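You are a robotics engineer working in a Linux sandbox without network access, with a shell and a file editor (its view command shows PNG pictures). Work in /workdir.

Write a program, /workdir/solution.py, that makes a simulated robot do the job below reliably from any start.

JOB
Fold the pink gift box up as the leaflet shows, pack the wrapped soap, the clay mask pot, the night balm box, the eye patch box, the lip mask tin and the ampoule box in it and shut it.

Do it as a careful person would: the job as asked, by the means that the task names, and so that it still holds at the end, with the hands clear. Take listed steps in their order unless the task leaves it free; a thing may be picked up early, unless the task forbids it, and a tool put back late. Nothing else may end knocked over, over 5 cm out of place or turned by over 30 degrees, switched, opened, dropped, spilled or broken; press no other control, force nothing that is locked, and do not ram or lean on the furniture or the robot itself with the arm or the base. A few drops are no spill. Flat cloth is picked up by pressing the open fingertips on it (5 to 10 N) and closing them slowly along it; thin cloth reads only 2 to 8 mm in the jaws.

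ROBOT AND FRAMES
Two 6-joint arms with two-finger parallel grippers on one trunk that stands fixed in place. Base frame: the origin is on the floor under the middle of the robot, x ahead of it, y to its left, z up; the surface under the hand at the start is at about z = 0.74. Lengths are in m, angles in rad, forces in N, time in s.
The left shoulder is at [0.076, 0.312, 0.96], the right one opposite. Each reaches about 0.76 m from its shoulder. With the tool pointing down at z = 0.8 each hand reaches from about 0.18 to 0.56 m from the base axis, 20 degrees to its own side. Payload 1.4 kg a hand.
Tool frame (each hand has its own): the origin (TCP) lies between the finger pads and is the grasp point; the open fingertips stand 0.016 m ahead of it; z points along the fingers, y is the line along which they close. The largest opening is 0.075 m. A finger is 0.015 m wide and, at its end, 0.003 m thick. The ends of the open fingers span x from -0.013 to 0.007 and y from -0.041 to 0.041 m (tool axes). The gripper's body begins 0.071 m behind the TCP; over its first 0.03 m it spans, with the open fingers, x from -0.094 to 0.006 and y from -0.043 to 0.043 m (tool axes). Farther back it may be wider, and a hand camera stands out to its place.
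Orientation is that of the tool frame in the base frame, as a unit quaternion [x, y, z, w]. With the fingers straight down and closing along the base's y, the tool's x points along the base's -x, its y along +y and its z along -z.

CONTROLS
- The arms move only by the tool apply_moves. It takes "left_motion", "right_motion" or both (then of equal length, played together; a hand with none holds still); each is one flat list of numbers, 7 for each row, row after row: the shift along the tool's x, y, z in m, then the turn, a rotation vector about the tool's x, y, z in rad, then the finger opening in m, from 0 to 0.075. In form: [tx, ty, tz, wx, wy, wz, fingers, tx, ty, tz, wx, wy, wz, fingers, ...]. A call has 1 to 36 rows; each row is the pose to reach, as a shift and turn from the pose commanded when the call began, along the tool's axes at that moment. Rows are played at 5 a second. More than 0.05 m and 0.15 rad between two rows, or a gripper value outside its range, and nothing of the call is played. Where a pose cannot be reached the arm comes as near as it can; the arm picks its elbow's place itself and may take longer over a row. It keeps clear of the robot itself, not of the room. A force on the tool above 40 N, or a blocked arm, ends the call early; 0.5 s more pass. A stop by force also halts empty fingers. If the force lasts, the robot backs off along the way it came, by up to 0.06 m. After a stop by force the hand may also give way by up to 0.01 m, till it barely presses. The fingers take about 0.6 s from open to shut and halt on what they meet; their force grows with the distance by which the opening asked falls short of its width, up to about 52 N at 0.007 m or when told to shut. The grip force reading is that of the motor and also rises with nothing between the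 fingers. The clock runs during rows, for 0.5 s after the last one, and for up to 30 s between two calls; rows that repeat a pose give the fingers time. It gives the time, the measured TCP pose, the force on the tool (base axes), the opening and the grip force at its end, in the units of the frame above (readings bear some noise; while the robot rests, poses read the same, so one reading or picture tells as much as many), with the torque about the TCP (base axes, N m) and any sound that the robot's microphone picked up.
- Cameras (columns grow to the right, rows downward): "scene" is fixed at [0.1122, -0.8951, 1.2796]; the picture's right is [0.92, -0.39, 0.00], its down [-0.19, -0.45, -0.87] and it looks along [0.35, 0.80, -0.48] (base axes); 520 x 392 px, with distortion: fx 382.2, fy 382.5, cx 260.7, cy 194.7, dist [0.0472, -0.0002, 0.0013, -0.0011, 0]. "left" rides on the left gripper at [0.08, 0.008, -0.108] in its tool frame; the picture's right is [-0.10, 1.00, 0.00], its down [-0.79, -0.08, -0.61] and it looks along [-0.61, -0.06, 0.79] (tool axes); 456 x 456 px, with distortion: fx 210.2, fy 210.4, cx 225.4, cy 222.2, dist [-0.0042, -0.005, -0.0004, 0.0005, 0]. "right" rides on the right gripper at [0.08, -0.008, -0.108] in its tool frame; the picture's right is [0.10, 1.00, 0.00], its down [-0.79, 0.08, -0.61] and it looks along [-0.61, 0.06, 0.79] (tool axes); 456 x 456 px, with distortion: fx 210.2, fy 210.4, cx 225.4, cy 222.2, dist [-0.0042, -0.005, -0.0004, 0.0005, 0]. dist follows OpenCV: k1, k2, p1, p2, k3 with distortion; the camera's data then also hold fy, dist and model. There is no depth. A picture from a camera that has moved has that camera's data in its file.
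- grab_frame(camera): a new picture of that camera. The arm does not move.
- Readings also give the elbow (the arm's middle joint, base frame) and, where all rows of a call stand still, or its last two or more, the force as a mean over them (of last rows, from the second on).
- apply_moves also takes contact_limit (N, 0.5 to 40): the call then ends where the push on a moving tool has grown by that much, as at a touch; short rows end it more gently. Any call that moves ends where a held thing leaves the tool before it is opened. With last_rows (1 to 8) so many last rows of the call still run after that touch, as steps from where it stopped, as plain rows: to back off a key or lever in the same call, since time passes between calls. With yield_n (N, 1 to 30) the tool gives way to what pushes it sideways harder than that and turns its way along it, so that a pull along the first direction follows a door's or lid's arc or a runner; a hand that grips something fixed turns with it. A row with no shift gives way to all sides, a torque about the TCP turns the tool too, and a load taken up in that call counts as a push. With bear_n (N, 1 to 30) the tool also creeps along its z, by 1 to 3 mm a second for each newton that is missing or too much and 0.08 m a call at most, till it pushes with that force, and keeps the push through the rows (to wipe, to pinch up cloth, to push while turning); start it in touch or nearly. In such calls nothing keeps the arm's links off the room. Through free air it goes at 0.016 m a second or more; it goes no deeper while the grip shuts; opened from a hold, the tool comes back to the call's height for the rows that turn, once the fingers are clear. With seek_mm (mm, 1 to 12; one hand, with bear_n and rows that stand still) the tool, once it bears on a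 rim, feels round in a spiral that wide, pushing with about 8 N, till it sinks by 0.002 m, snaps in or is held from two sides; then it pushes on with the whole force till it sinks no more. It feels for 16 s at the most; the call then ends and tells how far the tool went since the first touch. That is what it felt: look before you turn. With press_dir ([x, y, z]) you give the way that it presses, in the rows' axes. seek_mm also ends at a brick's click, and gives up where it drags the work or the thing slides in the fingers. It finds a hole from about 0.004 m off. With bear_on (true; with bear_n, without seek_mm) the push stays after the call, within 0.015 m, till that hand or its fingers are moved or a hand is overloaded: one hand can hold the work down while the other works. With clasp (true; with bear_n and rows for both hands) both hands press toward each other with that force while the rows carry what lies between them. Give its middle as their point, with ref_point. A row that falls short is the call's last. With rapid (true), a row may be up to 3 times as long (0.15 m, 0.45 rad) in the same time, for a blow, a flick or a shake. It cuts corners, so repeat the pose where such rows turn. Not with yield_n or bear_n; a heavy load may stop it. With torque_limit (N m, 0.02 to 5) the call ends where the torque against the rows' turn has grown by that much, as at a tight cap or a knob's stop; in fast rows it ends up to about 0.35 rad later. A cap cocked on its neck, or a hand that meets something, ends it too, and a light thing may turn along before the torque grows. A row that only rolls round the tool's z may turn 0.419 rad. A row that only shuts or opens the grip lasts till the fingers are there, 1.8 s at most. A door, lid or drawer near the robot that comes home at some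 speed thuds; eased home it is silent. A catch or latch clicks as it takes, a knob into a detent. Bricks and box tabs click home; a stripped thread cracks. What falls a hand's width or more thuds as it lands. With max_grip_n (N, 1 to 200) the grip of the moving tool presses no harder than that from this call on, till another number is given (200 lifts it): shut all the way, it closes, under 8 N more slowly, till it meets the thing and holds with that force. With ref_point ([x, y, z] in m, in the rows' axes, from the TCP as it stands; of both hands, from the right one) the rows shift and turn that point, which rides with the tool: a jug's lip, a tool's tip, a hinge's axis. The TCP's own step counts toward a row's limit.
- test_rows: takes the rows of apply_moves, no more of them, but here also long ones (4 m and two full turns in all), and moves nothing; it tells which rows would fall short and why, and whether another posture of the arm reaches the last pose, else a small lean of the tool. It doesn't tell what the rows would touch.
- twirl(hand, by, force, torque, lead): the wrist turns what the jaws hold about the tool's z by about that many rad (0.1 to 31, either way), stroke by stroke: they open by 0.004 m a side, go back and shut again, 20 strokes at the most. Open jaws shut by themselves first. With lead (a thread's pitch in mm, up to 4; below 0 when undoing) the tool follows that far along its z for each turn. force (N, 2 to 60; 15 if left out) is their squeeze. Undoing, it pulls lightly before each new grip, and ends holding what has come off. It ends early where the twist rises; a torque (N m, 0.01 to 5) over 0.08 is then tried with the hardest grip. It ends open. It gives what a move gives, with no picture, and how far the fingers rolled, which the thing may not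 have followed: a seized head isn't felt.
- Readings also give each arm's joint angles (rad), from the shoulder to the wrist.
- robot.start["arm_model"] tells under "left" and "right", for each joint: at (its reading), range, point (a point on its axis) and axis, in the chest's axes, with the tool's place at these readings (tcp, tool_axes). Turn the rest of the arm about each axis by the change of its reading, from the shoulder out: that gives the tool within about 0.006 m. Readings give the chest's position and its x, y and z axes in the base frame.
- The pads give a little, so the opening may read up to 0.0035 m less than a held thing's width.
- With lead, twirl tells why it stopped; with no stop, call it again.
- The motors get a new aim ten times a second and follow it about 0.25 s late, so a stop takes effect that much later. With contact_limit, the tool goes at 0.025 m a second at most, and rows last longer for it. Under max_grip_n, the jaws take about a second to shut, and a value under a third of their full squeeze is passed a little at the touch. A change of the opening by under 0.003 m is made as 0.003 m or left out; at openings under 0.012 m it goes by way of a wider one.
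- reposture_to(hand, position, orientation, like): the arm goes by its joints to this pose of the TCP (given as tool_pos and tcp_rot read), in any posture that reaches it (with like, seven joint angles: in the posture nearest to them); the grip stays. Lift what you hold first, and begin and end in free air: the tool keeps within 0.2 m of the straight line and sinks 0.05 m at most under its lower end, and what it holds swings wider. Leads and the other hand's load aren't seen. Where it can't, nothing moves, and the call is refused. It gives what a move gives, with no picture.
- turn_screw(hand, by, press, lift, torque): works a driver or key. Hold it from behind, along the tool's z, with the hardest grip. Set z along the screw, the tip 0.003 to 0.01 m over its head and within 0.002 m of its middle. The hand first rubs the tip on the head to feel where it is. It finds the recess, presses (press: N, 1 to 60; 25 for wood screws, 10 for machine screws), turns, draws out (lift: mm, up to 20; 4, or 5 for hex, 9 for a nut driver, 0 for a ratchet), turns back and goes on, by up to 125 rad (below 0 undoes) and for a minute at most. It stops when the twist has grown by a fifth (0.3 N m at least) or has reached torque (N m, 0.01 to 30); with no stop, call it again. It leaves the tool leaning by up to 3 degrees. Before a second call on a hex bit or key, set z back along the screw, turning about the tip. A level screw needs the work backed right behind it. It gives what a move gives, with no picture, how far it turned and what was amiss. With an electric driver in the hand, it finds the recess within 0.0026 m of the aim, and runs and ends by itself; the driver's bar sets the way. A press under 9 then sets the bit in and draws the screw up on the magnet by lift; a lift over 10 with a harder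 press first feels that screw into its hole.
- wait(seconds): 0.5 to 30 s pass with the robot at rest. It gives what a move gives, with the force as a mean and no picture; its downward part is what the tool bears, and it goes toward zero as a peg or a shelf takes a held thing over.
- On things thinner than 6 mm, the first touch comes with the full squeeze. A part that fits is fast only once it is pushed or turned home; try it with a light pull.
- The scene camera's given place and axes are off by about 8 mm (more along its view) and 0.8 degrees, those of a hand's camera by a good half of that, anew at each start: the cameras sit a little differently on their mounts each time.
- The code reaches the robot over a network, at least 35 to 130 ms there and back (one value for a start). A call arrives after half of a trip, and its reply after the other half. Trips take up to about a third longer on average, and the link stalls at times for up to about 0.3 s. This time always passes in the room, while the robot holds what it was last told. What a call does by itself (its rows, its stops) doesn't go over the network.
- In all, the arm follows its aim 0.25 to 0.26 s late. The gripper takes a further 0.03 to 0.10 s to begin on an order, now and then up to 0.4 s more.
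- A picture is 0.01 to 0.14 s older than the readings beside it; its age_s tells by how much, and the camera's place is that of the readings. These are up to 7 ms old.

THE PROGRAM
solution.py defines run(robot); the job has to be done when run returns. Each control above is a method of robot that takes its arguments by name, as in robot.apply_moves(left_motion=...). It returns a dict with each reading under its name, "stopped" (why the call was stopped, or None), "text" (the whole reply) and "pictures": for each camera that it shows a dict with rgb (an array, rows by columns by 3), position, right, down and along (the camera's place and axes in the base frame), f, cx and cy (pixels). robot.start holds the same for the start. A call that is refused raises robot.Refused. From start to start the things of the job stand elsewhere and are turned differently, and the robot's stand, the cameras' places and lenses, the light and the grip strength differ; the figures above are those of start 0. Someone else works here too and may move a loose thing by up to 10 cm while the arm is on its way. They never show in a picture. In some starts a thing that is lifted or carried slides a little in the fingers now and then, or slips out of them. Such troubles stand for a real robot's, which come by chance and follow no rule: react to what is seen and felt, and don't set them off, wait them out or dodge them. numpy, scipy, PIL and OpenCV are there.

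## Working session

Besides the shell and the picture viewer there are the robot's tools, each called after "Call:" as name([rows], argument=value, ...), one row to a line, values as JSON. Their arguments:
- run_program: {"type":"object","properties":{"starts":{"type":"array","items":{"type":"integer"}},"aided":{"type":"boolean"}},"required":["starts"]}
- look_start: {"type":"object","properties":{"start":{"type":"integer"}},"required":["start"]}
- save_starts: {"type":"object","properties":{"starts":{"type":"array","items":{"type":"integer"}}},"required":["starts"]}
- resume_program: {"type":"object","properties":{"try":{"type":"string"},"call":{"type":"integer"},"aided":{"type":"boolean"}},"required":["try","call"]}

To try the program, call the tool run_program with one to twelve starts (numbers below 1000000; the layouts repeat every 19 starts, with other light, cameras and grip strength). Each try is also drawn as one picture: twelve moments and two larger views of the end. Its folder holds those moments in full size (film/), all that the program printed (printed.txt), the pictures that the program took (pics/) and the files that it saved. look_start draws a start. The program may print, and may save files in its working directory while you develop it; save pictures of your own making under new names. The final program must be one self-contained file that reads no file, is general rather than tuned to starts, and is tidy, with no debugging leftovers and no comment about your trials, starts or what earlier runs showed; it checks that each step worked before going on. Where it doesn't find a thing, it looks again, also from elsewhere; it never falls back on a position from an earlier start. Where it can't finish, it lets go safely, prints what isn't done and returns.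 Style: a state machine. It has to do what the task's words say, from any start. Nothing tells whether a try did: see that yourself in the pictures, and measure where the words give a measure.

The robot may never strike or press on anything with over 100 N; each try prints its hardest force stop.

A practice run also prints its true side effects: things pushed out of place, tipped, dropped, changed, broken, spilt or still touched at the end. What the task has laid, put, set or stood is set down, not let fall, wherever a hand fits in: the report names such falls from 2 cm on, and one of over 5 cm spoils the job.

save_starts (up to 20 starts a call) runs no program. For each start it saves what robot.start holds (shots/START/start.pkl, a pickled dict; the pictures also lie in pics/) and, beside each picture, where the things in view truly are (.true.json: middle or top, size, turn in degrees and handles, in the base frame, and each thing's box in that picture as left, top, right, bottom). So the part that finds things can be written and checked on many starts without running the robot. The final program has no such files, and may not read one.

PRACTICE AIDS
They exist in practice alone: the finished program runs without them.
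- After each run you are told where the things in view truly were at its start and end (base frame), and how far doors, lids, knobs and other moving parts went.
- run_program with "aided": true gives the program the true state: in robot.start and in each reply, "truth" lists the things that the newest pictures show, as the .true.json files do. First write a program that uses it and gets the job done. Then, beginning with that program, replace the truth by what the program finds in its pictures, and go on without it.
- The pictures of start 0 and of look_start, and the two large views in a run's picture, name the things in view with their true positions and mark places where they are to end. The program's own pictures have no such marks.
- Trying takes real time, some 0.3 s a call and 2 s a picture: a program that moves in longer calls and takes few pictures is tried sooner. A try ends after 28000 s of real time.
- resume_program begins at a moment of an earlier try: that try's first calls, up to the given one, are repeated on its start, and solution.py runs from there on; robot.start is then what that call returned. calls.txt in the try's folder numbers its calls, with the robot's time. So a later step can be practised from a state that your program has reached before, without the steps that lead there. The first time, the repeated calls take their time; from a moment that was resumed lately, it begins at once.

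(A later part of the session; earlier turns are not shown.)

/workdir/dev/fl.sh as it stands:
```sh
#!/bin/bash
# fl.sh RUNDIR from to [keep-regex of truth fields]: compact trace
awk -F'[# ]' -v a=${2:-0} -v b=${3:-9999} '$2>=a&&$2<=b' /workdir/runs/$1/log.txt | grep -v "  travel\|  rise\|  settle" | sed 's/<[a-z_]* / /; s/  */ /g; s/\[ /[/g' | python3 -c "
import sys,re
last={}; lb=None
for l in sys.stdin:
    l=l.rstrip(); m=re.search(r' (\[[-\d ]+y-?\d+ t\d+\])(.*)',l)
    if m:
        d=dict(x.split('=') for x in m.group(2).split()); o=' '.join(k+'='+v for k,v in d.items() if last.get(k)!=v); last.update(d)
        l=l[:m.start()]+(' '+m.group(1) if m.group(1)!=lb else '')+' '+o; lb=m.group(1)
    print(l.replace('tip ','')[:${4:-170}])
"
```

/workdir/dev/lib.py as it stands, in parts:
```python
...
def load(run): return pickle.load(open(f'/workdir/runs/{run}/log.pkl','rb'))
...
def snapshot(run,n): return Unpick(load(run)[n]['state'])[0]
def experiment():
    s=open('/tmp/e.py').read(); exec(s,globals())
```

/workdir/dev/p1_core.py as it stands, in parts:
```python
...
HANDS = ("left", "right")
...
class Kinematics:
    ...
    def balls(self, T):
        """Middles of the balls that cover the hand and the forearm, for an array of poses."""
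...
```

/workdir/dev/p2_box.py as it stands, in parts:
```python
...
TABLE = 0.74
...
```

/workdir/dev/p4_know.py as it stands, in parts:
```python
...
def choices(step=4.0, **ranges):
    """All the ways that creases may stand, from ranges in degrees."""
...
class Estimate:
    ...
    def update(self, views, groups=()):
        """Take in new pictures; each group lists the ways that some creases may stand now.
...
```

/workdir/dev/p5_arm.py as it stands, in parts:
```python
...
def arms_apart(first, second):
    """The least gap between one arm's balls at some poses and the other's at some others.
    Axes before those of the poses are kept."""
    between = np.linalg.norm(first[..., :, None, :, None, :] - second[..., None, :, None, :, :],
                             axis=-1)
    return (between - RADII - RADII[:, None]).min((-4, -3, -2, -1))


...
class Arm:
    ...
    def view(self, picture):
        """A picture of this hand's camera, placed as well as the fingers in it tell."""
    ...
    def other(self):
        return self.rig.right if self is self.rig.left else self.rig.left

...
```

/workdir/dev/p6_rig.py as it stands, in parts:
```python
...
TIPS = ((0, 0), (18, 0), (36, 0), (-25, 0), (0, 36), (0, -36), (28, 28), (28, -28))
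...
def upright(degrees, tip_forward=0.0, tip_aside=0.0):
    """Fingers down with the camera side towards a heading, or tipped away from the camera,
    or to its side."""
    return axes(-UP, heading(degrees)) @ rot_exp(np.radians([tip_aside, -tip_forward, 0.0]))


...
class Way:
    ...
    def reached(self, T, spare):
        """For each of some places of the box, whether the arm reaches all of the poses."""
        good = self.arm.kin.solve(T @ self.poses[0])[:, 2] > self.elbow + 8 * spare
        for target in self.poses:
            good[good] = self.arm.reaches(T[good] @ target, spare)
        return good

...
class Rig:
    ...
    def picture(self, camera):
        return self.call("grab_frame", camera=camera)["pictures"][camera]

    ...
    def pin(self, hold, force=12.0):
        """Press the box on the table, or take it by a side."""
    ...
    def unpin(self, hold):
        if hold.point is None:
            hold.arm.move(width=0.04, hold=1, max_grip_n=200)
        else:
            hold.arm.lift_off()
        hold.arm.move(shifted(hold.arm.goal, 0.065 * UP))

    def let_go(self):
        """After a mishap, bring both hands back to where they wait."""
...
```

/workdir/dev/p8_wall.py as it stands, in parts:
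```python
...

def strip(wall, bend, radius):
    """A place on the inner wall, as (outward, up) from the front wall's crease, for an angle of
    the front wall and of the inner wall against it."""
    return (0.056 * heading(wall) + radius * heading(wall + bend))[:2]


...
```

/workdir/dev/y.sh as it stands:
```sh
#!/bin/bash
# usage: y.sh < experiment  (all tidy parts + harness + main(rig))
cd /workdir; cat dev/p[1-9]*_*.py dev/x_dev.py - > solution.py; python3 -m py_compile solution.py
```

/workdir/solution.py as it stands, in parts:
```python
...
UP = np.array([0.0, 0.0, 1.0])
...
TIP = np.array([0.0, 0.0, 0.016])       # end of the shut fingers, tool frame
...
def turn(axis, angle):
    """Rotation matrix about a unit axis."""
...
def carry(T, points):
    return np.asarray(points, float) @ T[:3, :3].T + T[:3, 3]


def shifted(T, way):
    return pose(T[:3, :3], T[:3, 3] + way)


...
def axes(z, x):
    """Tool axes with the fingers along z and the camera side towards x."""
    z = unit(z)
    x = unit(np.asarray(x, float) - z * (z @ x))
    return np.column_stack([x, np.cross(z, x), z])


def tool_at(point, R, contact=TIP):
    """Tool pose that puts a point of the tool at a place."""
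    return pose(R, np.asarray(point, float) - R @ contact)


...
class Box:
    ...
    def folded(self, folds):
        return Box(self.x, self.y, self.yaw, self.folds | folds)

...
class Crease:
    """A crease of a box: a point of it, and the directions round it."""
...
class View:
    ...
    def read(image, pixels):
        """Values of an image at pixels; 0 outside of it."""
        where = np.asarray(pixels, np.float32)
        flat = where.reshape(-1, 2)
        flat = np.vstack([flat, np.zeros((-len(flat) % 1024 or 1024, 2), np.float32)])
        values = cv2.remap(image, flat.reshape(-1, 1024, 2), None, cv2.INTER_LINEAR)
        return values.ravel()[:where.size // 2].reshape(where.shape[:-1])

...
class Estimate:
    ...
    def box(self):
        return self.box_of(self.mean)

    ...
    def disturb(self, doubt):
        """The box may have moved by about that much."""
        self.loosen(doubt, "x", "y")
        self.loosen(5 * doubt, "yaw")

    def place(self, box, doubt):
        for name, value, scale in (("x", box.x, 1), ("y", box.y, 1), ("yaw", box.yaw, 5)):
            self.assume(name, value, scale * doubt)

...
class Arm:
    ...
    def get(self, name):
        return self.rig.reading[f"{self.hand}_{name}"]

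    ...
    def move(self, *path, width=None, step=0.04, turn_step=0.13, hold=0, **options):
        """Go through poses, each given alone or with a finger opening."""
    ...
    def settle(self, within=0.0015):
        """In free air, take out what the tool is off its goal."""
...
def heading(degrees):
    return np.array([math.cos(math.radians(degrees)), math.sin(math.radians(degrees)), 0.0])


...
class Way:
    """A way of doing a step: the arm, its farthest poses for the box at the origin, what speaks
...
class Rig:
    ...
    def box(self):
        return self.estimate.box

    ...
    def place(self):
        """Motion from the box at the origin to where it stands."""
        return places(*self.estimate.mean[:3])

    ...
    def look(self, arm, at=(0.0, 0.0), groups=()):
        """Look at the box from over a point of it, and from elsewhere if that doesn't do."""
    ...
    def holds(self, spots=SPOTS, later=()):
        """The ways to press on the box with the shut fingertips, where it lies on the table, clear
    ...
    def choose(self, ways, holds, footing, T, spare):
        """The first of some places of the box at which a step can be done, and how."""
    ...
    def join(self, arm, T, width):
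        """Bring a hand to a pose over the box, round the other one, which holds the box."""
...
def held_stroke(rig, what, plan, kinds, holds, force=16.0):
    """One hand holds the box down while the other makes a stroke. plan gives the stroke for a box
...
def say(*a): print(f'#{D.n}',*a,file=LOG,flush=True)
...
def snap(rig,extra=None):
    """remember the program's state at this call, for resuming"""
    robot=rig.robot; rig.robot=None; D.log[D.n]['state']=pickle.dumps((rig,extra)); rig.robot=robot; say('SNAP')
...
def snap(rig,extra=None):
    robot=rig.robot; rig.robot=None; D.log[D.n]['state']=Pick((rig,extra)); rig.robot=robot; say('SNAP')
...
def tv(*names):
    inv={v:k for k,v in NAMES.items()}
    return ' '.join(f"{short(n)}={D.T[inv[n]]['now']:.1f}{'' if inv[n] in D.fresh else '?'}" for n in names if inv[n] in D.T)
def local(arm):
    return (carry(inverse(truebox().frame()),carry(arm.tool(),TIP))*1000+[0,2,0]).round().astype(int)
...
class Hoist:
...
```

```bash
cd /workdir; grep -E " S |SOUND" runs/051_start5/log.txt | cut -c1-170; python3 - <<'E'
import pickle
L=pickle.load(open('/workdir/runs/051_start5/log.pkl','rb'))
e=L[413]
for k,t in e['T'].items(): print(k,{a:b for a,b in t.items() if a not in('name','box')})
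E
```

```text
#395 S [-64  75  25] w 5.9 g 13 [-2.  2. -1.] [-2.  2. -1.] front=90.5 top=53.3 inner=126.1 near=88.2 far=88.2 nfe=90.0 ffe=89.6?
#401 S [44 73 63] w 5.9 g 12 [-5. -2.  1.] [-1.  0. -1.] front=90.5 top=54.0 inner=125.4 near=88.3 far=88.2 nfe=90.0 ffe=90.0
#402 S [43 72 56] w 5.9 g 13 [ 3.  0. 12.] [-0.  0. -1.] front=90.5 top=54.4 inner=125.1 near=88.3 far=88.3 nfe=90.0 ffe=90.0
#403 S [43 72 55] w 5.9 g 13 [-1. -1. 16.] [-0.  0. -3.] front=90.5 top=54.7 inner=124.8 near=88.3 far=88.3 nfe=90.0 ffe=90.0
#404 S [43 71 54] w 5.9 g 12 [-1.  1. 22.] [-1.  1. -5.] front=90.5 top=55.1 inner=124.4 near=88.3 far=88.3 nfe=90.0 ffe=90.0
#405 S [41 69 51] w 5.9 g 12 [-2.  1. 26.] [ 0.  0. -6.] front=90.5 top=55.5 inner=124.0 near=88.3 far=88.3 nfe=90.0 ffe=90.0
#406 S [40 69 48] w 5.9 g 12 [ 1.  1. 28.] [-0.  0. -6.] front=90.4 top=55.8 inner=123.7 near=88.3 far=88.3 nfe=90.0 ffe=90.0
#407 S [39 68 46] w 5.9 g 12 [ 2.  1. 32.] [ 0. -0. -8.] front=90.4 top=57.1 inner=122.5 near=88.3 far=88.3 nfe=90.0 ffe=90.0
#408 S [39 66 45] w 6.2 g 14 [-3. -1. 35.] [ 0.  0. -4.] front=90.4 top=67.3 inner=112.7 near=88.6 far=88.6 nfe=90.0 ffe=90.0
#409 SOUND click, click
#409 S [39 65 44] w 12.0 g 0 [-2.  0. 34.] [-0. -0. -0.] front=90.5 top=87.4 inner=91.8 near=89.2 far=89.2 nfe=90.0 ffe=90.0
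#410 S [39 65 44] w 6.2 g 11 [-2.  0. 34.] [1. 0. 0.] front=90.5 top=88.1 inner=92.4 near=89.2 far=89.2 nfe=90.0 ffe=90.0
#411 S [39 69 55] w 6.2 g 12 [-1. -0. -2.] [-0.  0.  0.] front=90.4 top=88.1 inner=92.4 near=89.2 far=89.2 nfe=90.0 ffe=90.0
#412 S [-63  75  24] w 40.3 g 0 [-0.  0.  0.] [-0.  0.  0.] front=89.5 top=86.4 inner=92.8 near=89.2 far=89.2 nfe=89.6 ffe=89.6
#413 S [-60  70  85] w 40.3 g 0 [ 0. -1. -2.] [ 0. -1. -2.] front=89.5 top=86.4 inner=92.8 near=89.2 far=89.2 nfe=89.6 ffe=89.6
pink gift box {'centre': [0.381, -0.155, 0.741], 'size': [0.192, 0.149, 0.002], 'yaw': 180.0, 'tilt': 0, 'foot_top_z': [0.74, 0.742]}
wrapped soap {'centre': [0.505, 0.244, 0.755], 'size': [0.06, 0.042, 0.022], 'yaw': -86.0, 'tilt': 0, 'foot_top_z': [0.744, 0.766]}
inside {'top': [0.381, -0.157, 0.742], 'size': [0.166, 0.116], 'yaw': 180.0}
clay mask pot {'centre': [0.52, 0.155, 0.755], 'size': [0.046, 0.046, 0.022], 'yaw': -69.0, 'tilt': 0, 'foot_top_z': [0.744, 0.766]}
night balm box {'centre': [0.599, 0.169, 0.755], 'size': [0.046, 0.046, 0.022], 'yaw': -87.0, 'tilt': 0, 'foot_top_z': [0.744, 0.766]}
eye patch box {'centre': [0.426, 0.231, 0.754], 'size': [0.056, 0.044, 0.02], 'yaw': -77.0, 'tilt': 0, 'foot_top_z': [0.744, 0.764]}
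lip mask tin {'centre': [0.441, 0.142, 0.753], 'size': [0.042, 0.042, 0.018], 'yaw': -90.0, 'tilt': 0, 'foot_top_z': [0.744, 0.762]}
ampoule box {'centre': [0.584, 0.257, 0.753], 'size': [0.06, 0.034, 0.018], 'yaw': -78.0, 'tilt': 0, 'foot_top_z': [0.744, 0.762]}
right front ear {'centre': [0.315, -0.082, 0.767], 'handles': [[0.338, -0.082, 0.763]], 'moves': 'turns', 'axis': [0.01, 0.0, -1.0], 'pivot': [0.286, -0.082, 0.767], 'now': 89.6, 'shut_open': [90.0, 0.0]}
right side {'centre': [0.285, -0.155, 0.767], 'moves': 'turns', 'axis': [0.01, 1.0, 0.0], 'pivot': [0.285, -0.155, 0.741], 'now': 89.2, 'shut_open': [90.0, 0.0]}
goods tray {'centre': [0.512, 0.2, 0.747], 'size': [0.19, 0.26, 0.014], 'yaw': -81.0, 'tilt': 0, 'foot_top_z': [0.74, 0.754]}
inner wall {'centre': [0.382, -0.086, 0.768], 'handles': [[0.382, -0.086, 0.75]], 'moves': 'turns', 'axis': [1.0, -0.01, 0.0], 'pivot': [0.382, -0.085, 0.793], 'now': 92.8, 'shut_open': [90.0, 0.0]}
wall top {'centre': [0.382, -0.083, 0.793], 'moves': 'turns', 'axis': [1.0, -0.01, 0.0], 'pivot': [0.382, -0.08, 0.793], 'now': 86.4, 'shut_open': [90.0, 0.0]}
front wall {'centre': [0.382, -0.08, 0.767], 'moves': 'turns', 'axis': [1.0, -0.01, 0.0], 'pivot': [0.382, -0.081, 0.741], 'now': 89.5, 'shut_open': [90.0, 0.0]}
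right back ear {'centre': [0.312, -0.232, 0.767], 'handles': [[0.333, -0.237, 0.763]], 'moves': 'turns', 'axis': [-0.01, 0.0, 1.0], 'pivot': [0.284, -0.227, 0.767], 'now': 78.8, 'shut_open': [90.0, 0.0]}
back wall {'centre': [0.381, -0.256, 0.742], 'moves': 'turns', 'axis': [-1.0, 0.0, -0.01], 'pivot': [0.381, -0.23, 0.742], 'now': 0.6, 'shut_open': [90.0, 0.0]}
left side {'centre': [0.478, -0.156, 0.767], 'moves': 'turns', 'axis': [-0.01, -1.0, 0.0], 'pivot': [0.477, -0.156, 0.741], 'now': 89.2, 'shut_open': [90.0, 0.0]}
left back ear {'centre': [0.45, -0.234, 0.767], 'handles': [[0.429, -0.238, 0.757]], 'moves': 'turns', 'axis': [-0.01, 0.0, -1.0], 'pivot': [0.477, -0.228, 0.767], 'now': 78.2, 'shut_open': [90.0, 0.0]}
left front ear {'centre': [0.449, -0.083, 0.767], 'handles': [[0.426, -0.083, 0.757]], 'moves': 'turns', 'axis': [0.01, 0.0, 1.0], 'pivot': [0.478, -0.084, 0.767], 'now': 89.6, 'shut_open': [90.0, 0.0]}
gift box leaflet {'centre': [0.731, -0.204, 0.873], 'size': [0.42, 0.193, 0.265], 'yaw': -96.0, 'tilt': 0, 'foot_top_z': [0.74, 1.005]}
left lid wing {'centre': [0.518, -0.41, 0.741], 'handles': [[0.535, -0.422, 0.741]], 'moves': 'turns', 'axis': [-0.01, -1.0, 0.0], 'pivot': [0.498, -0.406, 0.741], 'now': 0.0, 'shut_open': [90.0, 0.0]}
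right lid wing {'centre': [0.286, -0.405, 0.741], 'handles': [[0.269, -0.417, 0.741]], 'moves': 'turns', 'axis': [0.03, 1.0, 0.0], 'pivot': [0.307, -0.402, 0.741], 'now': 0.0, 'shut_open': [90.0, 0.0]}
lid {'centre': [0.379, -0.353, 0.741], 'moves': 'turns', 'axis': [-1.0, 0.0, 0.0], 'pivot': [0.379, -0.282, 0.741], 'now': -0.0, 'shut_open': [90.0, 0.0]}
lid flap {'centre': [0.397, -0.497, 0.741], 'handles': [[0.396, -0.512, 0.741]], 'moves': 'turns', 'axis': [-1.0, 0.03, 0.0], 'pivot': [0.397, -0.475, 0.741], 'now': 0.0, 'shut_open': [90.0, 0.0]}
```

```bash
cd /workdir; dev/fl.sh 059_start5 677 720; sed -n '/^RESUME/,$p' runs/059_start5/solution.py; ls runs/059_start5 runs/059_start5/film
```

```text
#677 ('far wing', 0) [[-0.951 0. 0.309 -0.065]
#677 SNAP
#680 touch l [294 -120 16] err [-3 2 3] w 0.0 g 36 F [1 0 2] [361 -142 0 y12 t0] near=89 far=89 front=90 top=82 inner=97 nfe=90 nbe=78
#682 touch l [297 -122 6] err [-1 0 4] w 0.0 g 35 F [-2 3 8] 
#683 bear l [295 -121 4] err [8 -10 12] w 0.0 g 35 F [0 2 20] 
#686 LOOK good True 0.52 at 0.364 -0.147 12 err [2.5 -3.4 0.5] near 90/89 far 91/89? front 89/90 top 88/82 inner 88/97 flap 97/95 nw 96/94? fw 94/92 nfe 90/90? ffe 90/90?
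#687 _run_code r [500 -362 52] err [-4 0 -3] w 40.0 g 0 F [-1 1 2] flap=95 fw=92
#690 _run_code r [502 -360 25] err [-2 2 0] w 40.0 g 0 F [1 -1 1] [362 -142 0 y12 t0] 
#690 S [92 -240 25] w 40 [1. -1. 1.] back=0.0 lid=-0.0 flap=94.8 nw=93.8? fw=92.3
#691 _run_code r [505 -360 24] err [1 1 0] w 1.7 g 8 F [-6 0 1] [361 -142 0 y12 t0] 
#691 S [95 -241 24] w 2 [-6. 0. 1.] back=0.2 lid=-0.2 flap=94.8 nw=93.8? fw=92.3
#692 _run_code r [500 -340 75] err [0 2 -5] w 2.0 g 9 F [4 0 -6] back=15 lid=7 nbe=79
#692 S [95 -220 75] w 2 [4. 0. -6.] back=15.3 lid=6.6 flap=94.8 nw=93.8? fw=91.9
#693 _run_code r [491 -302 117] err [-1 2 -7] w 1.7 g 9 F [0 0 -7] [361 -142 3 y12 t2] near=88 top=79 inner=100 back=20 lid=25 fw=91 nbe=80
#693 S [94 -182 117] w 2 [0. 0. -7.] back=19.6 lid=24.8 flap=94.8 nw=93.8? fw=91.0
#694 _run_code r [483 -253 148] err [3 1 -5] w 1.7 g 8 F [1 0 -6] [362 -140 2 y13 t1] near=87 front=88 top=49 inner=88 back=53 lid=8 nbe=86
#694 S [93 -135 148] w 2 [1. -0. -6.] back=52.9 lid=8.0 flap=94.8 nw=93.8? fw=91.0
#695 _run_code r [470 -200 163] err [2 -3 0] w 1.7 g 8 F [-5 -3 -6] [363 -138 3 y14 t2] back=76 flap=96 fw=90 nbe=88
#695 S [89 -85 163] w 2 [-5. -3. -6.] back=76.2 lid=0.1 flap=95.6 nw=93.8? fw=89.5
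#696 _run_code r [470 -180 164] err [10 -16 5] w 1.7 g 8 F [-2 -10 -2] [365 -132 5 y18 t3] inner=89 back=73 flap=94 fw=87
#696 S [86 -76 164] w 2 [-2. -10. -2.] back=73.3 lid=7.7 flap=94.0 nw=93.8? fw=86.8
#697 _run_code r [478 -189 159] err [12 -2 2] w 2.2 g 10 F [10 3 2] [365 -132 3 y18 t2] back=66 lid=14 flap=95 fw=86 nbe=87
#697 S [90 -87 159] w 2 [10. 3. 2.] back=65.6 lid=14.1 flap=94.6 nw=93.8? fw=85.8
#698 _run_code r [482 -210 148] err [11 1 2] w 2.2 g 10 F [10 2 3] [364 -134 3 y17 t2] back=47 lid=32 nbe=85
#698 S [90 -105 148] w 2 [10. 2. 3.] back=47.0 lid=31.5 flap=94.7 nw=93.8? fw=85.8
#699 _run_code r [480 -258 141] err [-2 5 -3] w 1.7 g 8 F [6 3 1] [360 -143 0 y12 t0] near=88 back=42 lid=23 fw=91
#699 S [94 -135 141] w 2 [6. 3. 1.] back=42.5 lid=23.0 flap=95.4 nw=93.8? fw=91.0
#700 _run_code r [479 -258 143] err [-3 5 -1] w 1.7 g 8 F [-7 0 -2] [360 -144 0 y12 t0] back=46 lid=19 flap=96
#700 S [93 -134 143] w 2 [-7. -0. -2.] back=46.1 lid=18.6 flap=95.7 nw=93.8? fw=91.3
#701 _run_code r [485 -261 144] err [2 2 0] w 15.7 g 0 F [-6 0 -1] [359 -145 0 y11 t0] back=23 fw=90 nbe=80 fbe=79
#702 _run_code r [487 -261 190] err [7 2 -3] w 15.7 g 0 F [0 0 -2] far=88
#702 S [103 -137 190] w 16 [0. 0. -2.] back=23.1 lid=18.6? flap=95.5? nw=93.8? fw=89.8
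#703 lift_off l [294 -123 16] err [0 -2 -3] w 0.0 g 36 F [3 -6 -2] [358 -140 0 y10 t0] front=86 top=48 inner=79
#704 unpin l [296 -126 80] err [2 -4 -4] w 0.0 g 35 F [0 -1 -2] [357 -139 0 y9 t0] front=85 top=47 inner=75
#705 back_out l [294 -122 81] err [-3 4 1] w 19.9 g 0 F [4 -8 -1] 
#706 back_out l [291 -126 129] err [0 1 0] w 19.9 g 0 F [1 0 -2] lid=9
#707 back_out r [483 -264 191] err [0 -2 0] w 35.8 g 0 F [4 1 1] 
#712 LOOK BAD False 0.32 at 0.364 -0.147 12 err [6.5 -6.4 3.5] near 90/88 far 91/88 front 89/85 top 88/47 inner 88/75 back 9/23? lid 27/9? flap 97/96? nw 96/94 fw 94/90? 
#712 SNAP
RESUME=('054_start5',677)
class Hoist:
    def __init__(s,box,wing,pitch):
        s.box,s.wing=box,wing; s.sign=PANELS[wing].out[0]
        F=box.frame()[:3,:3]; s.inward=-s.sign*F[:,0]
        s.axes=F@upright(-90,-pitch)
        s.axes=turn(F[:,1],-s.sign*math.radians(3))@s.axes
    def pose(s,back,lid):
        T=s.box.folded({'back':math.radians(back),'lid':math.radians(lid)}).frames()[s.wing]
        return tool_at(carry(T,[s.sign*0.1235,-0.2405,0]),s.axes,[0.001,0,0.009])
    def path(s,*stops):
        return [s.pose(*p) for a,b in zip(stops,stops[1:]) for p in np.linspace(a,b,int(np.abs(np.subtract(a,b)).max()/5)+2)[1:]]
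    def poses(s): return [s.pose(0,0),shifted(s.pose(0,0),0.07*UP),s.pose(45,0),s.pose(92,0),s.pose(45,42),shifted(s.pose(42,20),0.05*UP)]
def main(rig,extra):
    E=rig.estimate
    def show(arm): say('S',local(arm),f"w {arm.get('gripper_width')*1000:.0f}",np.round(arm.get('force')),tv('back','lid','flap','near wing','far wing'))
    kinds=[(w,p) for w in ('near wing','far wing') for p in (12,0)]
    later=[{'back':math.radians(91)}]
    way=Way(rig.right,Hoist(rig.model,'far wing',0).poses(),kind=('far wing',0))
    hold=max([h for h in rig.holds([('floor',0.036)],later) if h.arm is rig.left and h.reached(rig.place[None],0)[0]],key=lambda h:arms_apart(rig.right.kin.balls(rig.place@way.poses),rig.left.kin.balls(rig.place@h.poses)))
    say(way.kind,hold.poses[0][:3]); snap(rig,1)
    rig.pin(hold,14); R=way.arm; S=Hoist(rig.box,*way.kind)
    rig.join(R,shifted(S.pose(0,0),0.07*UP),0.04); E.disturb(0.006); E.update([rig.view('right'),rig.view('scene')]); S=Hoist(rig.box,*way.kind); R.move(shifted(S.pose(0,0),0.03*UP),hold=1); R.settle(); R.move(S.pose(0,0),step=0.015,hold=1); show(R)
    R.move(width=0,hold=2,max_grip_n=7); show(R)
    stops=[(0,0),(20,0),(40,0),(60,0),(80,0),(92,0),(70,20),(45,42),(42,20)]
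    for a,b in zip(stops,stops[1:]): R.move(*S.path(a,b),hold=1); show(R)
    R.move(shifted(R.goal,0.007*S.inward),R.goal,step=0.004); show(R)
    R.move(width=0.016,hold=1,max_grip_n=200); R.move(shifted(R.goal,-0.05*S.axes[:,2])); show(R)
    rig.unpin(hold)
    E.disturb(0.005); rig.let_go(); rig.look(rig.left,(0,-0.03),[choices(5,back=(0,70),lid=(0,40))]); snap(rig,1)
runs/059_start5:
calls.txt
film
film.png
log.pkl
log.txt
pics
printed.txt
solution.py

runs/059_start5/film:
00_1014s.png
01_1014s.png
02_1015s.png
03_1015s.png
04_1015s.png
05_1030s.png
06_1030s.png
07_1077s.png
08_1077s.png
09_1077s.png
10_1077s.png
11_1077s.png
```

```bash
cd /workdir; cat dev/lib.py; cat dev/p4_know.py
```

```text
import pickle,json,glob,os,sys,time
for f in sorted(glob.glob('/workdir/dev/p[1-9]*_*.py')): exec(compile(open(f).read(),f,'exec'))
np.set_printoptions(linewidth=200,suppress=True,precision=3)
def load(run): return pickle.load(open(f'/workdir/runs/{run}/log.pkl','rb'))
def meas(l,h): return pose(Rotation.from_quat(l[h+'_tcp_rot']).as_matrix(),l[h+'_tool_pos'])
NAMES={'right side':'near','left side':'far','front wall':'front','wall top':'top','inner wall':'inner','back wall':'back','lid':'lid','lid flap':'flap','right lid wing':'near wing','left lid wing':'far wing','right front ear':'near front ear','left front ear':'far front ear','right back ear':'near back ear','left back ear':'far back ear'}
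def truebox(T):
    b=T['pink gift box']; return Box(b['centre'][0],b['centre'][1],np.radians((b['yaw']+360)%360-180),{v:np.radians(T[k]['now']) for k,v in NAMES.items() if k in T})
def draw(view,box,scale=2,reach=3,gamma=0.6):
    im=cv2.resize((255*(view.rgb[...,::-1]/255.)**gamma).astype(np.uint8),None,fx=scale,fy=scale,interpolation=cv2.INTER_CUBIC)
    e=Edges(view,box); m,s=e.match(reach)
    for p,o,l,k in zip(e.pixels,e.outline,e.line,s):
        cv2.circle(im,tuple(int(v) for v in ((p+0.5)*scale-0.5).round()),1,((0,255,0) if o else (255,0,0) if l else (255,255,0)) if k>0.2 else (0,0,255),-1)
    return im
def sheet(ims,cols,out='/workdir/v/a.png'):
    H=max(i.shape[0] for i in ims);W=max(i.shape[1] for i in ims)
    ims=[cv2.copyMakeBorder(i,0,H-i.shape[0],0,W-i.shape[1],0) for i in ims]
    while len(ims)%cols: ims.append(np.zeros_like(ims[0]))
    cv2.imwrite(out,np.vstack([np.hstack(ims[r:r+cols]) for r in range(0,len(ims),cols)]))
def truth(k):
    T={}
    for f in glob.glob(f'/workdir/shots/{k}/pics/*.true.json'):
        d=json.load(open(f)); d=d if isinstance(d,list) else d.get('things',d)
        for t in d: T[t['name'].replace('pink gift box ','')]=t
    return T
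def start(k): return pickle.load(open(f'/workdir/shots/{k}/start.pkl','rb'))
class R_: pass
def mkrig(s):
    r=R_(); r.start=s; return Rig(r)
def layout_rig(k):
    src=open('/workdir/dev/x_dev.py').read(); g=globals(); g['ST']=k
    exec(src[src.index('XE=['):src.index('def begin')],g)
    rig=mkrig(start(k)); rig.estimate.place(truebox(truth(k)),0.001); stub_room(rig); return rig
import io
class _U(pickle.Unpickler):
    def persistent_load(s,i): return globals()[i]
def Unpick(b): return _U(io.BytesIO(b)).load()
def replay(L,n,k=0):
    """estimate before, views and groups of the look that ended at call n"""
    E,vs,groups=Unpick(L[n]['updates'][k]); views=[]
    for i,(cam,given,pivot,gain,free) in enumerate(vs):
        m=max(j for j in L if j<=n and cam in L[j]['pics'])
        v=View(L[m]['pics'][cam],cam); v.pose=v.given=given; v.pivot,v.gain,v.free=pivot,gain,free.astype(np.float32); views.append(v)
    return E,views,groups
def looks(L): return [n for n in L if 'updates' in L[n]]
def snapshot(run,n): return Unpick(load(run)[n]['state'])[0]
def experiment():
    s=open('/tmp/e.py').read(); exec(s,globals())


# ---------------------------------------------------------------- what is known

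SLOT = {name: k for k, name in enumerate(["x", "y", "yaw"] + CREASES)}
OWN = len(SLOT)
ERRORS = {"left": slice(OWN, OWN + 9), "right": slice(OWN + 9, OWN + 18),
          "scene": slice(OWN + 18, OWN + 24)}
VIEW_DOUBT = np.repeat([0.0012, 0.005], 3)      # what is left of a camera's error in each picture


def choices(step=4.0, **ranges):
    """All the ways that creases may stand, from ranges in degrees."""
    found = [{}]
    for name, (low, high) in ranges.items():
        angles = np.radians(np.linspace(low, high, int((high - low) / step) + 2))
        found = [folds | {name.replace("_", " "): angle} for folds in found for angle in angles]
    return found


class Estimate:
    """The box's place and creases, each arm's errors (offsets of its joints and its base) and
    the error of the scene camera's pose, with their covariance."""

    def __init__(self):
        arm = np.diag(np.r_[np.radians([0.5, 0.4, 0.4, 3.0, 1.8, 1.8]), 0.004, 0.004, 0.004])
        arm[6, 3] = 0.25 * arm[3, 3]        # the wrist's offset is made up for at the base
        self.mean = np.zeros(OWN + 24)
        self.cov = block_diag(np.eye(3), 1e-5 * np.eye(OWN - 3), arm @ arm.T, arm @ arm.T,
                              np.diag(np.repeat([0.008, 0.014], 3) ** 2))

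    @staticmethod
    def box_of(state):
        return Box(*state[:3], dict(zip(CREASES, state[3:OWN])))

    @property
    def box(self):
        return self.box_of(self.mean)

    def angle(self, crease):
        return math.degrees(self.mean[SLOT[crease]])

    def doubt(self, name):
        return math.sqrt(self.cov[SLOT[name], SLOT[name]])

    def assume(self, name, value, doubt):
        k = SLOT[name]
        self.cov[k], self.cov[:, k] = 0, 0
        self.mean[k], self.cov[k, k] = value, doubt ** 2

    def loosen(self, doubt, *names):
        for name in names:
            self.cov[SLOT[name], SLOT[name]] += doubt ** 2

    def disturb(self, doubt):
        """The box may have moved by about that much."""
        self.loosen(doubt, "x", "y")
        self.loosen(5 * doubt, "yaw")

    def place(self, box, doubt):
        for name, value, scale in (("x", box.x, 1), ("y", box.y, 1), ("yaw", box.yaw, 5)):
            self.assume(name, value, scale * doubt)

    @staticmethod
    def arm_gain(J):
        """How an arm's errors move its tool."""
        return np.c_[J, np.eye(6)[:, :3]]

    def arm_error(self, hand, J):
        return self.arm_gain(J) @ self.mean[ERRORS[hand]]

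    def search(self, views, box, reach, groups=()):
        """Slide and turn the box, and try the creases' choices, till it covers the pink best."""
        def cover(box):
            return sum(view.cover(box) for view in views)
        for step in np.geomspace(max(reach / 2, 0.004), 0.002, 4):
            for group in groups if step > 0.003 else ():
                box = max((box.folded(folds) for folds in group), key=cover)
            best = cover(box)
            for _ in range(8):
                moves = [box.moved(box.x + dx, box.y + dy, box.yaw + 6 * da) for dx, dy, da
                         in step * np.vstack([np.eye(3), -np.eye(3)])]
                moves += [box.turned(side * 6 * step, [0, v, 0])
                          for side in (1, -1) for v in (0.12, -0.15)]
                scores = [cover(moved) for moved in moves]
                if max(scores) <= best:
                    break
                box, best = moves[int(np.argmax(scores))], max(scores)
        return box

    def refine(self, views, state, reaches, without=()):
        """Fit everything to the edges in the pictures, from a first guess. It gives the state
        with each view's own error, its information, and each view's matches."""
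        size = len(self.mean)
        prior = block_diag(np.linalg.inv(self.cov), *[np.diag(VIEW_DOUBT ** -2.0)] * len(views))
        centre = np.r_[self.mean, np.zeros(6 * len(views))]
        state = np.r_[state, centre[len(state):]]
        left_out = sum((CARRIES[name] for name in without), np.zeros(len(PANELS), int)) > 0
        gains = [np.zeros((6, len(state))) for _ in views]
        for k, (view, gain) in enumerate(zip(views, gains)):
            gain[:, ERRORS[view.camera]] = view.gain
            gain[:, size + 6 * k:size + 6 * k + 6] = np.eye(6)
        for reach in reaches:
            box, rows, misses, weights, edges = self.box_of(state), [], [], [], []
            for view, gain in zip(views, gains):
                view.correct(gain @ state)
                seen = Edges(view, box)
                miss, sure = seen.match(reach)
                own, camera = seen.slopes(box, CREASES)
                row = camera @ gain
                row[:, :OWN] = own
                rows.append(row)
                misses.append(miss)
                weights.append(0.5 * sure * ~left_out[seen.owner] * (~seen.line | (reach < 9)))
                edges.append(seen)
            step, information, weight = robust_step(
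                np.vstack(rows), np.concatenate(misses), np.concatenate(weights),
                prior, state - centre, reach)
            state = state + step
        for view, gain in zip(views, gains):
            view.correct(gain @ state)
        found = 2 * weight[np.concatenate([seen.outline for seen in edges])]
        return state, information, found

    def update(self, views, groups=()):
        """Take in new pictures; each group lists the ways that some creases may stand now.
        It tells whether the pictures bear the box out, and only then keeps what they show."""
        for view in views:
            view.correct(view.gain @ self.mean[ERRORS[view.camera]])
        box = self.search(views, self.box, 2 * self.doubt("x"), groups)
        loose = [name for group in groups for name in group[0]]
        for name in loose:
            self.assume(name, box.folds[name], 0.15)
        state = np.r_[box.x, box.y, box.yaw, self.mean[3:]]
        unsure = any(np.diag(self.cov)[ERRORS[view.camera]][3] > 4e-4 for view in views)
        state = self.refine(views, state, (24, 17, 12, 8, 5) if unsure else (10, 7, 5), loose)[0]
        for group in groups:
            box = self.box_of(state)
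            boxes = sorted((box.folded(folds) for folds in group),
                           key=lambda box: -sum(view.cover(box) for view in views))[:40]
            box = max(boxes, key=lambda box: sum(
                Edges(view, box).evidence() + view.cover(box) / 12 for view in views))
            for name in group[0]:
                state[SLOT[name]] = self.mean[SLOT[name]] = box.folds[name]
        state, information, found = self.refine(views, state, (5, 4, 3, 3))
        self.agreement = found.sum() / (len(found) + 10)
        if self.agreement < 0.4:
            return False
        size = len(self.mean)
        self.mean, self.cov = state[:size], np.linalg.inv(information)[:size, :size]
        return True

    def find(self, view):
        """Look for the box anywhere on the table, in the scene picture."""
        view.correct(self.mean[ERRORS["scene"]])
        x, y = np.meshgrid(np.arange(0.1, 0.85, 0.005), np.arange(-0.8, 0.5, 0.005))
        pink = view.read(view.pink, view.project(np.stack([x, y, np.full(x.shape, TABLE)], -1)))
        count, labels, stats, _ = cv2.connectedComponentsWithStats(
            cv2.erode((pink > 0.2).astype(np.uint8), np.ones((3, 3))))
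        if count < 2:
            return False
        blob = labels == 1 + np.argmax(stats[1:, cv2.CC_STAT_AREA])
        middle = self.box.moved(0, 0, 0).corners().mean(0)
        boxes = []
        for yaw in np.radians(np.arange(-180, 180, 15)):
            off = turn(UP, yaw) @ middle
            boxes.append(self.box.moved(x[blob].mean() - off[0], y[blob].mean() - off[1], yaw))
        boxes = sorted(boxes, key=view.cover)[-8:]
        self.place(max((self.search([view], box, 0.05) for box in boxes), key=view.cover), 0.02)
        return True
```

```bash
cd /workdir
python3 - <<'E'
s=open('/workdir/dev/p8_wall.py').read()
new='''class Squeeze:
    """One finger backs a side from outside, and the other one lays its ear flat against it."""
    RADIUS = 0.034                      # of the place where the inner finger pushes

    def __init__(self, box, name, side, pitch):
        self.crease = Crease(box.folded({name.split()[0]: math.pi / 2}), name)
        self.first = math.degrees(box.folds[name]) - 20
        self.axes = axes(-UP, -side * self.crease.out) @ turn([0, 1, 0], math.radians(pitch))
        top = np.array([0.007 if side > 0 else -0.021, 0.0, TIP[2] - 0.019])
        self.lead = -self.axes @ (top - TIP) @ self.crease.out     # of the edge that meets the ear

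    def pose(self, angle, outer=0.002):
        out, inner, _ = self.RADIUS * heading(angle)
        point = (self.crease.point + (out + self.lead * min(1, (180 - angle) / 45)) * self.crease.out
                 + (inner - outer) / 2 * self.crease.up + 0.005 * UP)
        return tool_at(point, self.axes), max(inner + outer, 0.0)

    def approach(self):
        T, width = self.pose(self.first, 0.014)
        return [(shifted(T, z * UP), width) for z in (0.075, 0.0)]

    def path(self):
        return [self.pose(a, np.interp(a, [90, 120, 180], [0.01, 0.002, 0.0]))
                for a in np.linspace(self.first, 180, 14)]

    def retreat(self):
        T, width = self.pose(65, 0.012)
        return self.path()[:3:-1] + [(T, width), (shifted(T, 0.075 * UP), width)]

    def poses(self):
        return [T for T, _ in self.approach() + self.path()[::-6]]

    def stroke(self, arm):
        over, down = self.approach()
        arm.rig.join(arm, *over)
        arm.move(down, step=0.025, hold=1)
        arm.settle(0.003)
        arm.move(*self.path(), hold=5, max_grip_n=12)
        arm.move(*self.retreat(), max_grip_n=200)


def strip('''
s=s.replace('def strip(',new,1); open('/workdir/dev/p8_wall.py','w').write(s)
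E
sed -n '/^class Hoist/,/^def main/p' runs/059_start5/solution.py | head -n -1 > /tmp/hoist.py
cat > /tmp/e.py <<'E'
RESUME=('054_start5',677)
E
cat /tmp/hoist.py >> /tmp/e.py; cat >> /tmp/e.py <<'E'
SQ={(side,pitch):0.1*abs(pitch)+3*(side<0) for side in (1,-1) for pitch in (0,15,-15,28,-28)}
def main(rig,extra):
    E=rig.estimate
    def show(arm): say('S',local(arm),f"w {arm.get('gripper_width')*1000:.0f}",np.round(arm.get('force')),tv('back','lid','flap','near wing','far wing','top','near','far','near back ear','far back ear'))
    for name in ('near back ear','far back ear'):
        arm=held_stroke(rig,name,lambda box,*k:Squeeze(box,name,*k),SQ,rig.holds([('floor',0.036),('floor',0)]),12)
        show(arm); E.disturb(0.005); rig.look(arm,(0,-0.05),[[{name:a} for a in np.radians(np.arange(60,110,4))]])
    snap(rig,1)
E
cat > /tmp/t.py <<'E'
exec(open('/workdir/dev/lib.py').read()); experiment()
rig=snapshot('054_start5',677)
for name in ('near back ear','far back ear'):
    ways=[Way(arm,Squeeze(rig.model,name,*k).poses(),c,kind=k) for k,c in SQ.items() for arm in rig.arms.values()]
    k,f=rig.choose(ways,rig.holds([('floor',0.036),('floor',0)]),[[0,0,0]],rig.place[None],0.008)
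    print(name,f and (f[0].arm.hand,f[0].kind,f[1].point))
    S=Squeeze(rig.model,name,1,0); print(S.lead,[(carry(T,TIP)*1000).round().tolist()+[round(w*1000)] for T,w in S.approach()+S.path()[::3]])
E
python3 /tmp/t.py
```

```text
near back ear None
0.007 [[-89.0, -97.0, 847.0, 43], [-89.0, -97.0, 772.0, 43], [-87.0, -97.0, 772.0, 39], [-84.0, -81.0, 772.0, 44], [-82.0, -65.0, 772.0, 34], [-86.0, -51.0, 772.0, 22], [-93.0, -40.0, 772.0, 6]]
far back ear None
0.007 [[89.0, -98.0, 847.0, 42], [89.0, -98.0, 772.0, 42], [87.0, -98.0, 772.0, 38], [84.0, -82.0, 772.0, 44], [82.0, -66.0, 772.0, 35], [86.0, -51.0, 772.0, 22], [93.0, -40.0, 772.0, 6]]
```

```bash
cd /workdir; cat > /tmp/t.py <<'E'
exec(open('/workdir/dev/lib.py').read()); experiment()
rig=snapshot('054_start5',677)
P0=rig.place[None]
holds=rig.holds([('floor',0.036),('floor',0)])
H=[h for h in holds if h.reached(P0,0.0)[0]]
print(len(holds),[(a,sum(h.arm.hand==a for h in H)) for a in HANDS])
for name in ('near back ear','far back ear'):
    for k in SQ:
        for arm in rig.arms.values():
            w=Way(arm,Squeeze(rig.model,name,*k).poses())
            if w.reached(P0,0.0)[0]:
                rest=[h for h in H if h.arm is not arm]
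                g=arms_apart(arm.kin.balls(rig.place@w.poses),arm.other.kin.balls(rig.place@np.array([h.poses for h in rest])))
                print(name,k,arm.hand,w.reached(P0,0.008)[0],round(g.max(),3),rest[np.argmax(g)].point)
E
python3 /tmp/t.py
```

```text
152 [('left', 8), ('right', 49)]
near back ear (1, 0) right True -0.026 [0.    0.036 0.741]
near back ear (1, 15) right True -0.01 [-0.06   0.036  0.741]
near back ear (1, -15) right True -0.041 [0.    0.036 0.741]
near back ear (1, 28) right True 0.007 [-0.06   0.036  0.741]
near back ear (-1, 0) right True -0.052 [0.    0.036 0.741]
near back ear (-1, 15) right True -0.06 [-0.06   0.     0.741]
near back ear (-1, -15) right True -0.018 [-0.06   0.036  0.741]
near back ear (-1, 28) right True -0.057 [-0.06   0.036  0.741]
near back ear (-1, -28) right True -0.005 [-0.06   0.036  0.741]
far back ear (1, 0) right True 0.017 [-0.06   0.036  0.741]
far back ear (1, 15) right True 0.032 [-0.06   0.036  0.741]
far back ear (1, -15) right True -0.008 [-0.06   0.036  0.741]
far back ear (1, 28) right True 0.036 [-0.06   0.036  0.741]
far back ear (1, -28) right True -0.036 [-0.06   0.036  0.741]
far back ear (-1, 0) right True -0.033 [-0.06   0.036  0.741]
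far back ear (-1, 15) right True -0.063 [-0.06   0.036  0.741]
far back ear (-1, -15) right True -0.002 [-0.06   0.036  0.741]
far back ear (-1, 28) right True -0.065 [-0.06   0.036  0.741]
far back ear (-1, -28) right True 0.018 [-0.06   0.036  0.741]
```

```bash
cd /workdir; python3 - <<'E'
s=open('/tmp/e.py').read()
s=s.replace("def main(rig,extra):",'''def ridge(rig,us=(0.0,-0.05,0.05)):
    found=[]
    for u,degrees,tip in itertools.product(us,range(0,360,20),TIPS):
        point=np.array([u,0.072,TABLE+0.0535]); T=tool_at(point,upright(degrees,*tip))
        if abs(T[1,0])>0.85: found+=[Way(arm,[T,shifted(T,0.05*UP)],0.03*math.hypot(*tip)+10*abs(u),point=point) for arm in rig.arms.values()]
    return found
def main(rig,extra):''').replace("rig.holds([('floor',0.036),('floor',0)])","ridge(rig)")
open('/tmp/e.py','w').write(s)
E
cat > /tmp/t.py <<'E'
exec(open('/workdir/dev/lib.py').read()); experiment()
rig=snapshot('054_start5',677)
for name in ('near back ear','far back ear'):
    ways=[Way(arm,Squeeze(rig.model,name,*k).poses(),c,kind=k) for k,c in SQ.items() for arm in rig.arms.values()]
    k,f=rig.choose(ways,ridge(rig),[[0,0,0]],rig.place[None],0.008)
    print(name,f and (f[0].arm.hand,f[0].kind,f[1].point,f[1].poses[0][:3,:3]))
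E
python3 /tmp/t.py; dev/y.sh < /tmp/e.py
```

```text
near back ear ('right', (1, 0), array([0.05 , 0.072, 0.793]), array([[ 0.165,  0.985, -0.054],
       [ 0.937, -0.174, -0.304],
       [-0.309,  0.   , -0.951]]))
far back ear ('right', (1, 0), array([-0.05 ,  0.072,  0.793]), array([[ 0.174,  0.797,  0.579],
       [ 0.985, -0.14 , -0.102],
       [ 0.   ,  0.588, -0.809]]))
```

Call:
resume_program(try="054_start5", call=677, aided=true)

```text
start 5: the program ran to its end; ended at 1089 s after 38 calls; force stops 0; side effects: none; picture: runs/060_start5/film.png
truly, at the start (base frame, m): pink gift box middle [0.446, -0.199, 0.741], turned 176.0 degrees; wrapped soap middle [0.505, 0.244, 0.755], turned -86.0 degrees; pink gift box inside top [0.446, -0.2, 0.742], turned 176.0 degrees; clay mask pot middle [0.52, 0.155, 0.755], turned -69.0 degrees; night balm box middle [0.599, 0.169, 0.755], turned -87.0 degrees; eye patch box middle [0.426, 0.231, 0.754], turned -77.0 degrees; lip mask tin middle [0.441, 0.142, 0.753], turned -90.0 degrees; ampoule box middle [0.584, 0.257, 0.753], turned -78.0 degrees; pink gift box right front ear middle [0.332, -0.089, 0.741], turned to -0.0 degrees (shut 90.0, open 0.0); pink gift box right side middle [0.324, -0.19, 0.741], turned to 0.0 degrees (shut 90.0, open 0.0); goods tray middle [0.512, 0.2, 0.747], turned -81.0 degrees; pink gift box inner wall middle [0.458, -0.042, 0.741], turned to -0.0 degrees (shut 90.0, open 0.0); pink gift box wall top middle [0.456, -0.07, 0.741], turned to -0.0 degrees (shut 90.0, open 0.0); pink gift box front wall middle [0.453, -0.099, 0.741], turned to -0.0 degrees (shut 90.0, open 0.0); pink gift box right back ear middle [0.317, -0.29, 0.741], turned to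 0.0 degrees (shut 90.0, open 0.0); pink gift box back wall middle [0.438, -0.299, 0.741], turned to -0.0 degrees (shut 90.0, open 0.0)
truly, at the end (base frame, m): pink gift box middle [0.356, -0.119, 0.741], turned -167.0 degrees; wrapped soap middle [0.505, 0.244, 0.755], turned -86.0 degrees; pink gift box inside top [0.356, -0.12, 0.742], turned -167.0 degrees; clay mask pot middle [0.52, 0.155, 0.755], turned -69.0 degrees; night balm box middle [0.599, 0.169, 0.755], turned -87.0 degrees; eye patch box middle [0.426, 0.231, 0.754], turned -77.0 degrees; lip mask tin middle [0.441, 0.142, 0.753], turned -90.0 degrees; ampoule box middle [0.584, 0.257, 0.753], turned -78.0 degrees; pink gift box wall top middle [0.339, -0.049, 0.793], turned to 82.0 degrees (shut 90.0, open 0.0); pink gift box inner wall middle [0.34, -0.052, 0.768], turned to 97.2 degrees (shut 90.0, open 0.0); pink gift box right side middle [0.263, -0.141, 0.767], turned to 90.3 degrees (shut 90.0, open 0.0); pink gift box front wall middle [0.339, -0.047, 0.767], turned to 89.5 degrees (shut 90.0, open 0.0); pink gift box left back ear middle [0.439, -0.172, 0.767], turned to 94.5 degrees (shut 90.0, open 0.0); pink gift box right back ear middle [0.306, -0.203, 0.767], turned to 95.8 degrees (shut 90.0, open 0.0); pink gift box back wall middle [0.379, -0.217, 0.741], turned to -0.0 degrees (shut 90.0, open 0.0); pink gift box left side middle [0.45, -0.097, 0.767], turned to 88.8 degrees (shut 90.0, open 0.0)
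truly, parts that move: pink gift box right front ear turns from 90 (shut) to 0 (open) degrees: -0 at the start, -0 to 90 on the way, 89.6 at the end; pink gift box right side turns from 90 (shut) to 0 (open) degrees: 0 at the start, 0 to 90.5 on the way, 90.3 at the end; pink gift box inner wall turns from 90 (shut) to 0 (open) degrees: -0 at the start, -0 to 97.2 on the way, 97.2 at the end; pink gift box wall top turns from 90 (shut) to 0 (open) degrees: -0 at the start, -0 to 82 on the way, 82 at the end; pink gift box front wall turns from 90 (shut) to 0 (open) degrees: -0 at the start, -0 to 90.5 on the way, 89.5 at the end; pink gift box right back ear turns from 90 (shut) to 0 (open) degrees: 0 at the start, 0 to 172 on the way, 95.8 at the end; pink gift box back wall turns from 90 (shut) to 0 (open) degrees: -0 at the start, -2.1 to -0 on the way, -0 at the end; pink gift box left side turns from 90 (shut) to 0 (open) degrees: 89.1 at the start, 88.8 to 89.1 on the way, 88.8 at the end
```

```bash
cd /workdir; d=$(ls runs | tail -1); echo $d; dev/fl.sh $d 677 800
```

```text
060_start5
#680 touch l [395 -61 67] err [-2 2 3] w 0.0 g 39 F [0 0 3] [361 -142 0 y12 t0] near=89 far=89 front=90 top=82 inner=97 nfe=90 fbe=78
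#682 touch l [396 -63 57] err [-1 0 3] w 0.0 g 39 F [-4 3 7] 
#683 bear l [396 -62 55] err [8 -10 12] w 0.0 g 39 F [-3 4 17] 
#685 stroke r [291 -257 33] err [-7 1 1] w 43.1 g 0 F [0 -1 3] [362 -142 0 y12 t0] nw=94 nbe=78
#687 stroke r [281 -201 32] err [3 1 0] w 7.3 g 12 F [4 -1 0] [361 -142 0 y12 t0] near=90 nbe=172
#688 stroke r [311 -255 104] err [11 -1 -3] w 42.3 g 0 F [0 1 -2] [362 -142 0 y12 t0] nbe=96
#689 lift_off l [396 -63 66] err [0 -1 -4] w 0.0 g 39 F [0 0 -2] 
#690 unpin l [402 -67 132] err [5 -5 -3] w 0.0 g 39 F [0 -2 -2] 
#690 S [-82 -96 105] w 42 [0. 1. -1.] back=-0.0 lid=0.0? flap=94.8? nw=93.8 fw=92.3? top=82.0 near=90.5 far=89.1 nbe=96.1 fbe=77.7?
#694 LOOK good True 0.63 at 0.365 -0.146 12 err [3. -1.7 0.4] near 91/90 far 91/89 front 90/90 top 89/82 inner 89/97 flap 98/95? nw 97/94? fw 95/92? nfe 90/90? ffe 90/90?
#697 touch l [299 -85 66] err [-2 1 2] w 0.0 g 39 F [-1 0 2] 
#700 touch l [302 -87 58] err [1 -1 3] w 0.0 g 39 F [-1 0 4] [363 -142 0 y12 t0] 
#701 touch l [304 -87 57] err [3 -1 5] w 0.0 g 39 F [-2 1 6] [364 -142 0 y12 t0] 
#702 bear l [287 -86 38] err [9 -7 7] w 0.0 g 39 F [1 -4 4] [359 -131 2 y12 t2] back=-2
#703 bear l [286 -86 37] err [8 -7 5] w 0.0 g 39 F [0 -1 6] 
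#704 bear l [283 -84 31] err [5 -4 -1] w 0.0 g 39 F [-1 1 6] [356 -125 0 y11 t0] 
#705 bear l [285 -84 30] err [7 -4 -2] w 0.0 g 40 F [0 2 8] 
#707 stroke r [467 -220 32] err [-6 2 0] w 42.0 g 0 F [-1 -1 2] fw=92
#709 stroke r [466 -162 32] err [-1 0 0] w 3.6 g 12 F [-4 -1 2] [356 -120 0 y13 t0] fbe=172
#710 stroke r [477 -218 102] err [7 0 -5] w 42.6 g 0 F [1 1 -2] [356 -119 0 y13 t0] fbe=94
#711 lift_off l [286 -85 42] err [0 -1 -2] w 0.0 g 39 F [1 0 -4] 
#712 unpin l [288 -90 108] err [2 -6 -1] w 0.0 g 39 F [1 1 -3] 
#712 S [90 -121 103] w 43 [-0. 0. -2.] back=-0.0 lid=0.0? flap=94.8? nw=93.8? fw=92.3 top=82.0 near=90.3 far=88.8 nbe=95.8? fbe=94.5
#715 LOOK good True 0.62 at 0.358 -0.124 14 err [1.6 -3.2 0.5] near 91/90 far 91/89 front 89/90 top 88/82 inner 88/97 flap 98/95? nw 97/94? fw 95/92? nfe 90/90? ffe 90/90
#715 SNAP
```

```bash
cd /workdir
(echo "RESUME=('060_start5',715)"; cat /tmp/hoist.py; cat <<'E'
def main(rig,extra):
    E=rig.estimate
    def show(arm): say('S',local(arm),f"w {arm.get('gripper_width')*1000:.0f}",np.round(arm.get('force')),tv('back','lid','flap','near wing','far wing','top'))
    later=[{'back':math.radians(91)}]
    way=Way(rig.right,Hoist(rig.model,'far wing',0).poses(),kind=('far wing',0))
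    gap=lambda h:arms_apart(rig.right.kin.balls(rig.place@way.poses),rig.left.kin.balls(rig.place@h.poses))
    hold=max([h for h in rig.holds([('floor',0.036)],later) if h.arm is rig.left and h.reached(rig.place[None],0)[0]],key=gap)
    say(way.kind,hold.point,gap(hold))
    rig.pin(hold,14); R=way.arm; S=Hoist(rig.box,*way.kind)
    rig.join(R,shifted(S.pose(0,0),0.07*UP),0.04); E.disturb(0.006); E.update([rig.view('right'),rig.view('scene')]); S=Hoist(rig.box,*way.kind); R.move(shifted(S.pose(0,0),0.03*UP),hold=1); R.settle(); R.move(S.pose(0,0),step=0.015,hold=1); show(R)
    R.move(width=0,hold=2,max_grip_n=7); show(R)
    snap(rig,(hold,S))
    stops=[(0,0),(20,0),(40,0),(60,0),(75,0),(85,0),(92,0),(80,0),(60,0),(45,0)]
    for a,b in zip(stops,stops[1:]):
        R.move(*S.path(a,b),hold=1); show(R)
        if b==(92,0): rig.picture('scene'); rig.picture('left')
    R.move(width=0.016,hold=1,max_grip_n=200); R.move(shifted(R.goal,-0.05*S.axes[:,2])); show(R)
    rig.unpin(hold)
    E.disturb(0.005); rig.let_go(); rig.look(rig.left,(0,-0.03),[choices(5,back=(0,70),lid=(0,40))]); snap(rig,1)
E
) > /tmp/e.py; dev/y.sh < /tmp/e.py
```

```text
(no output)
```

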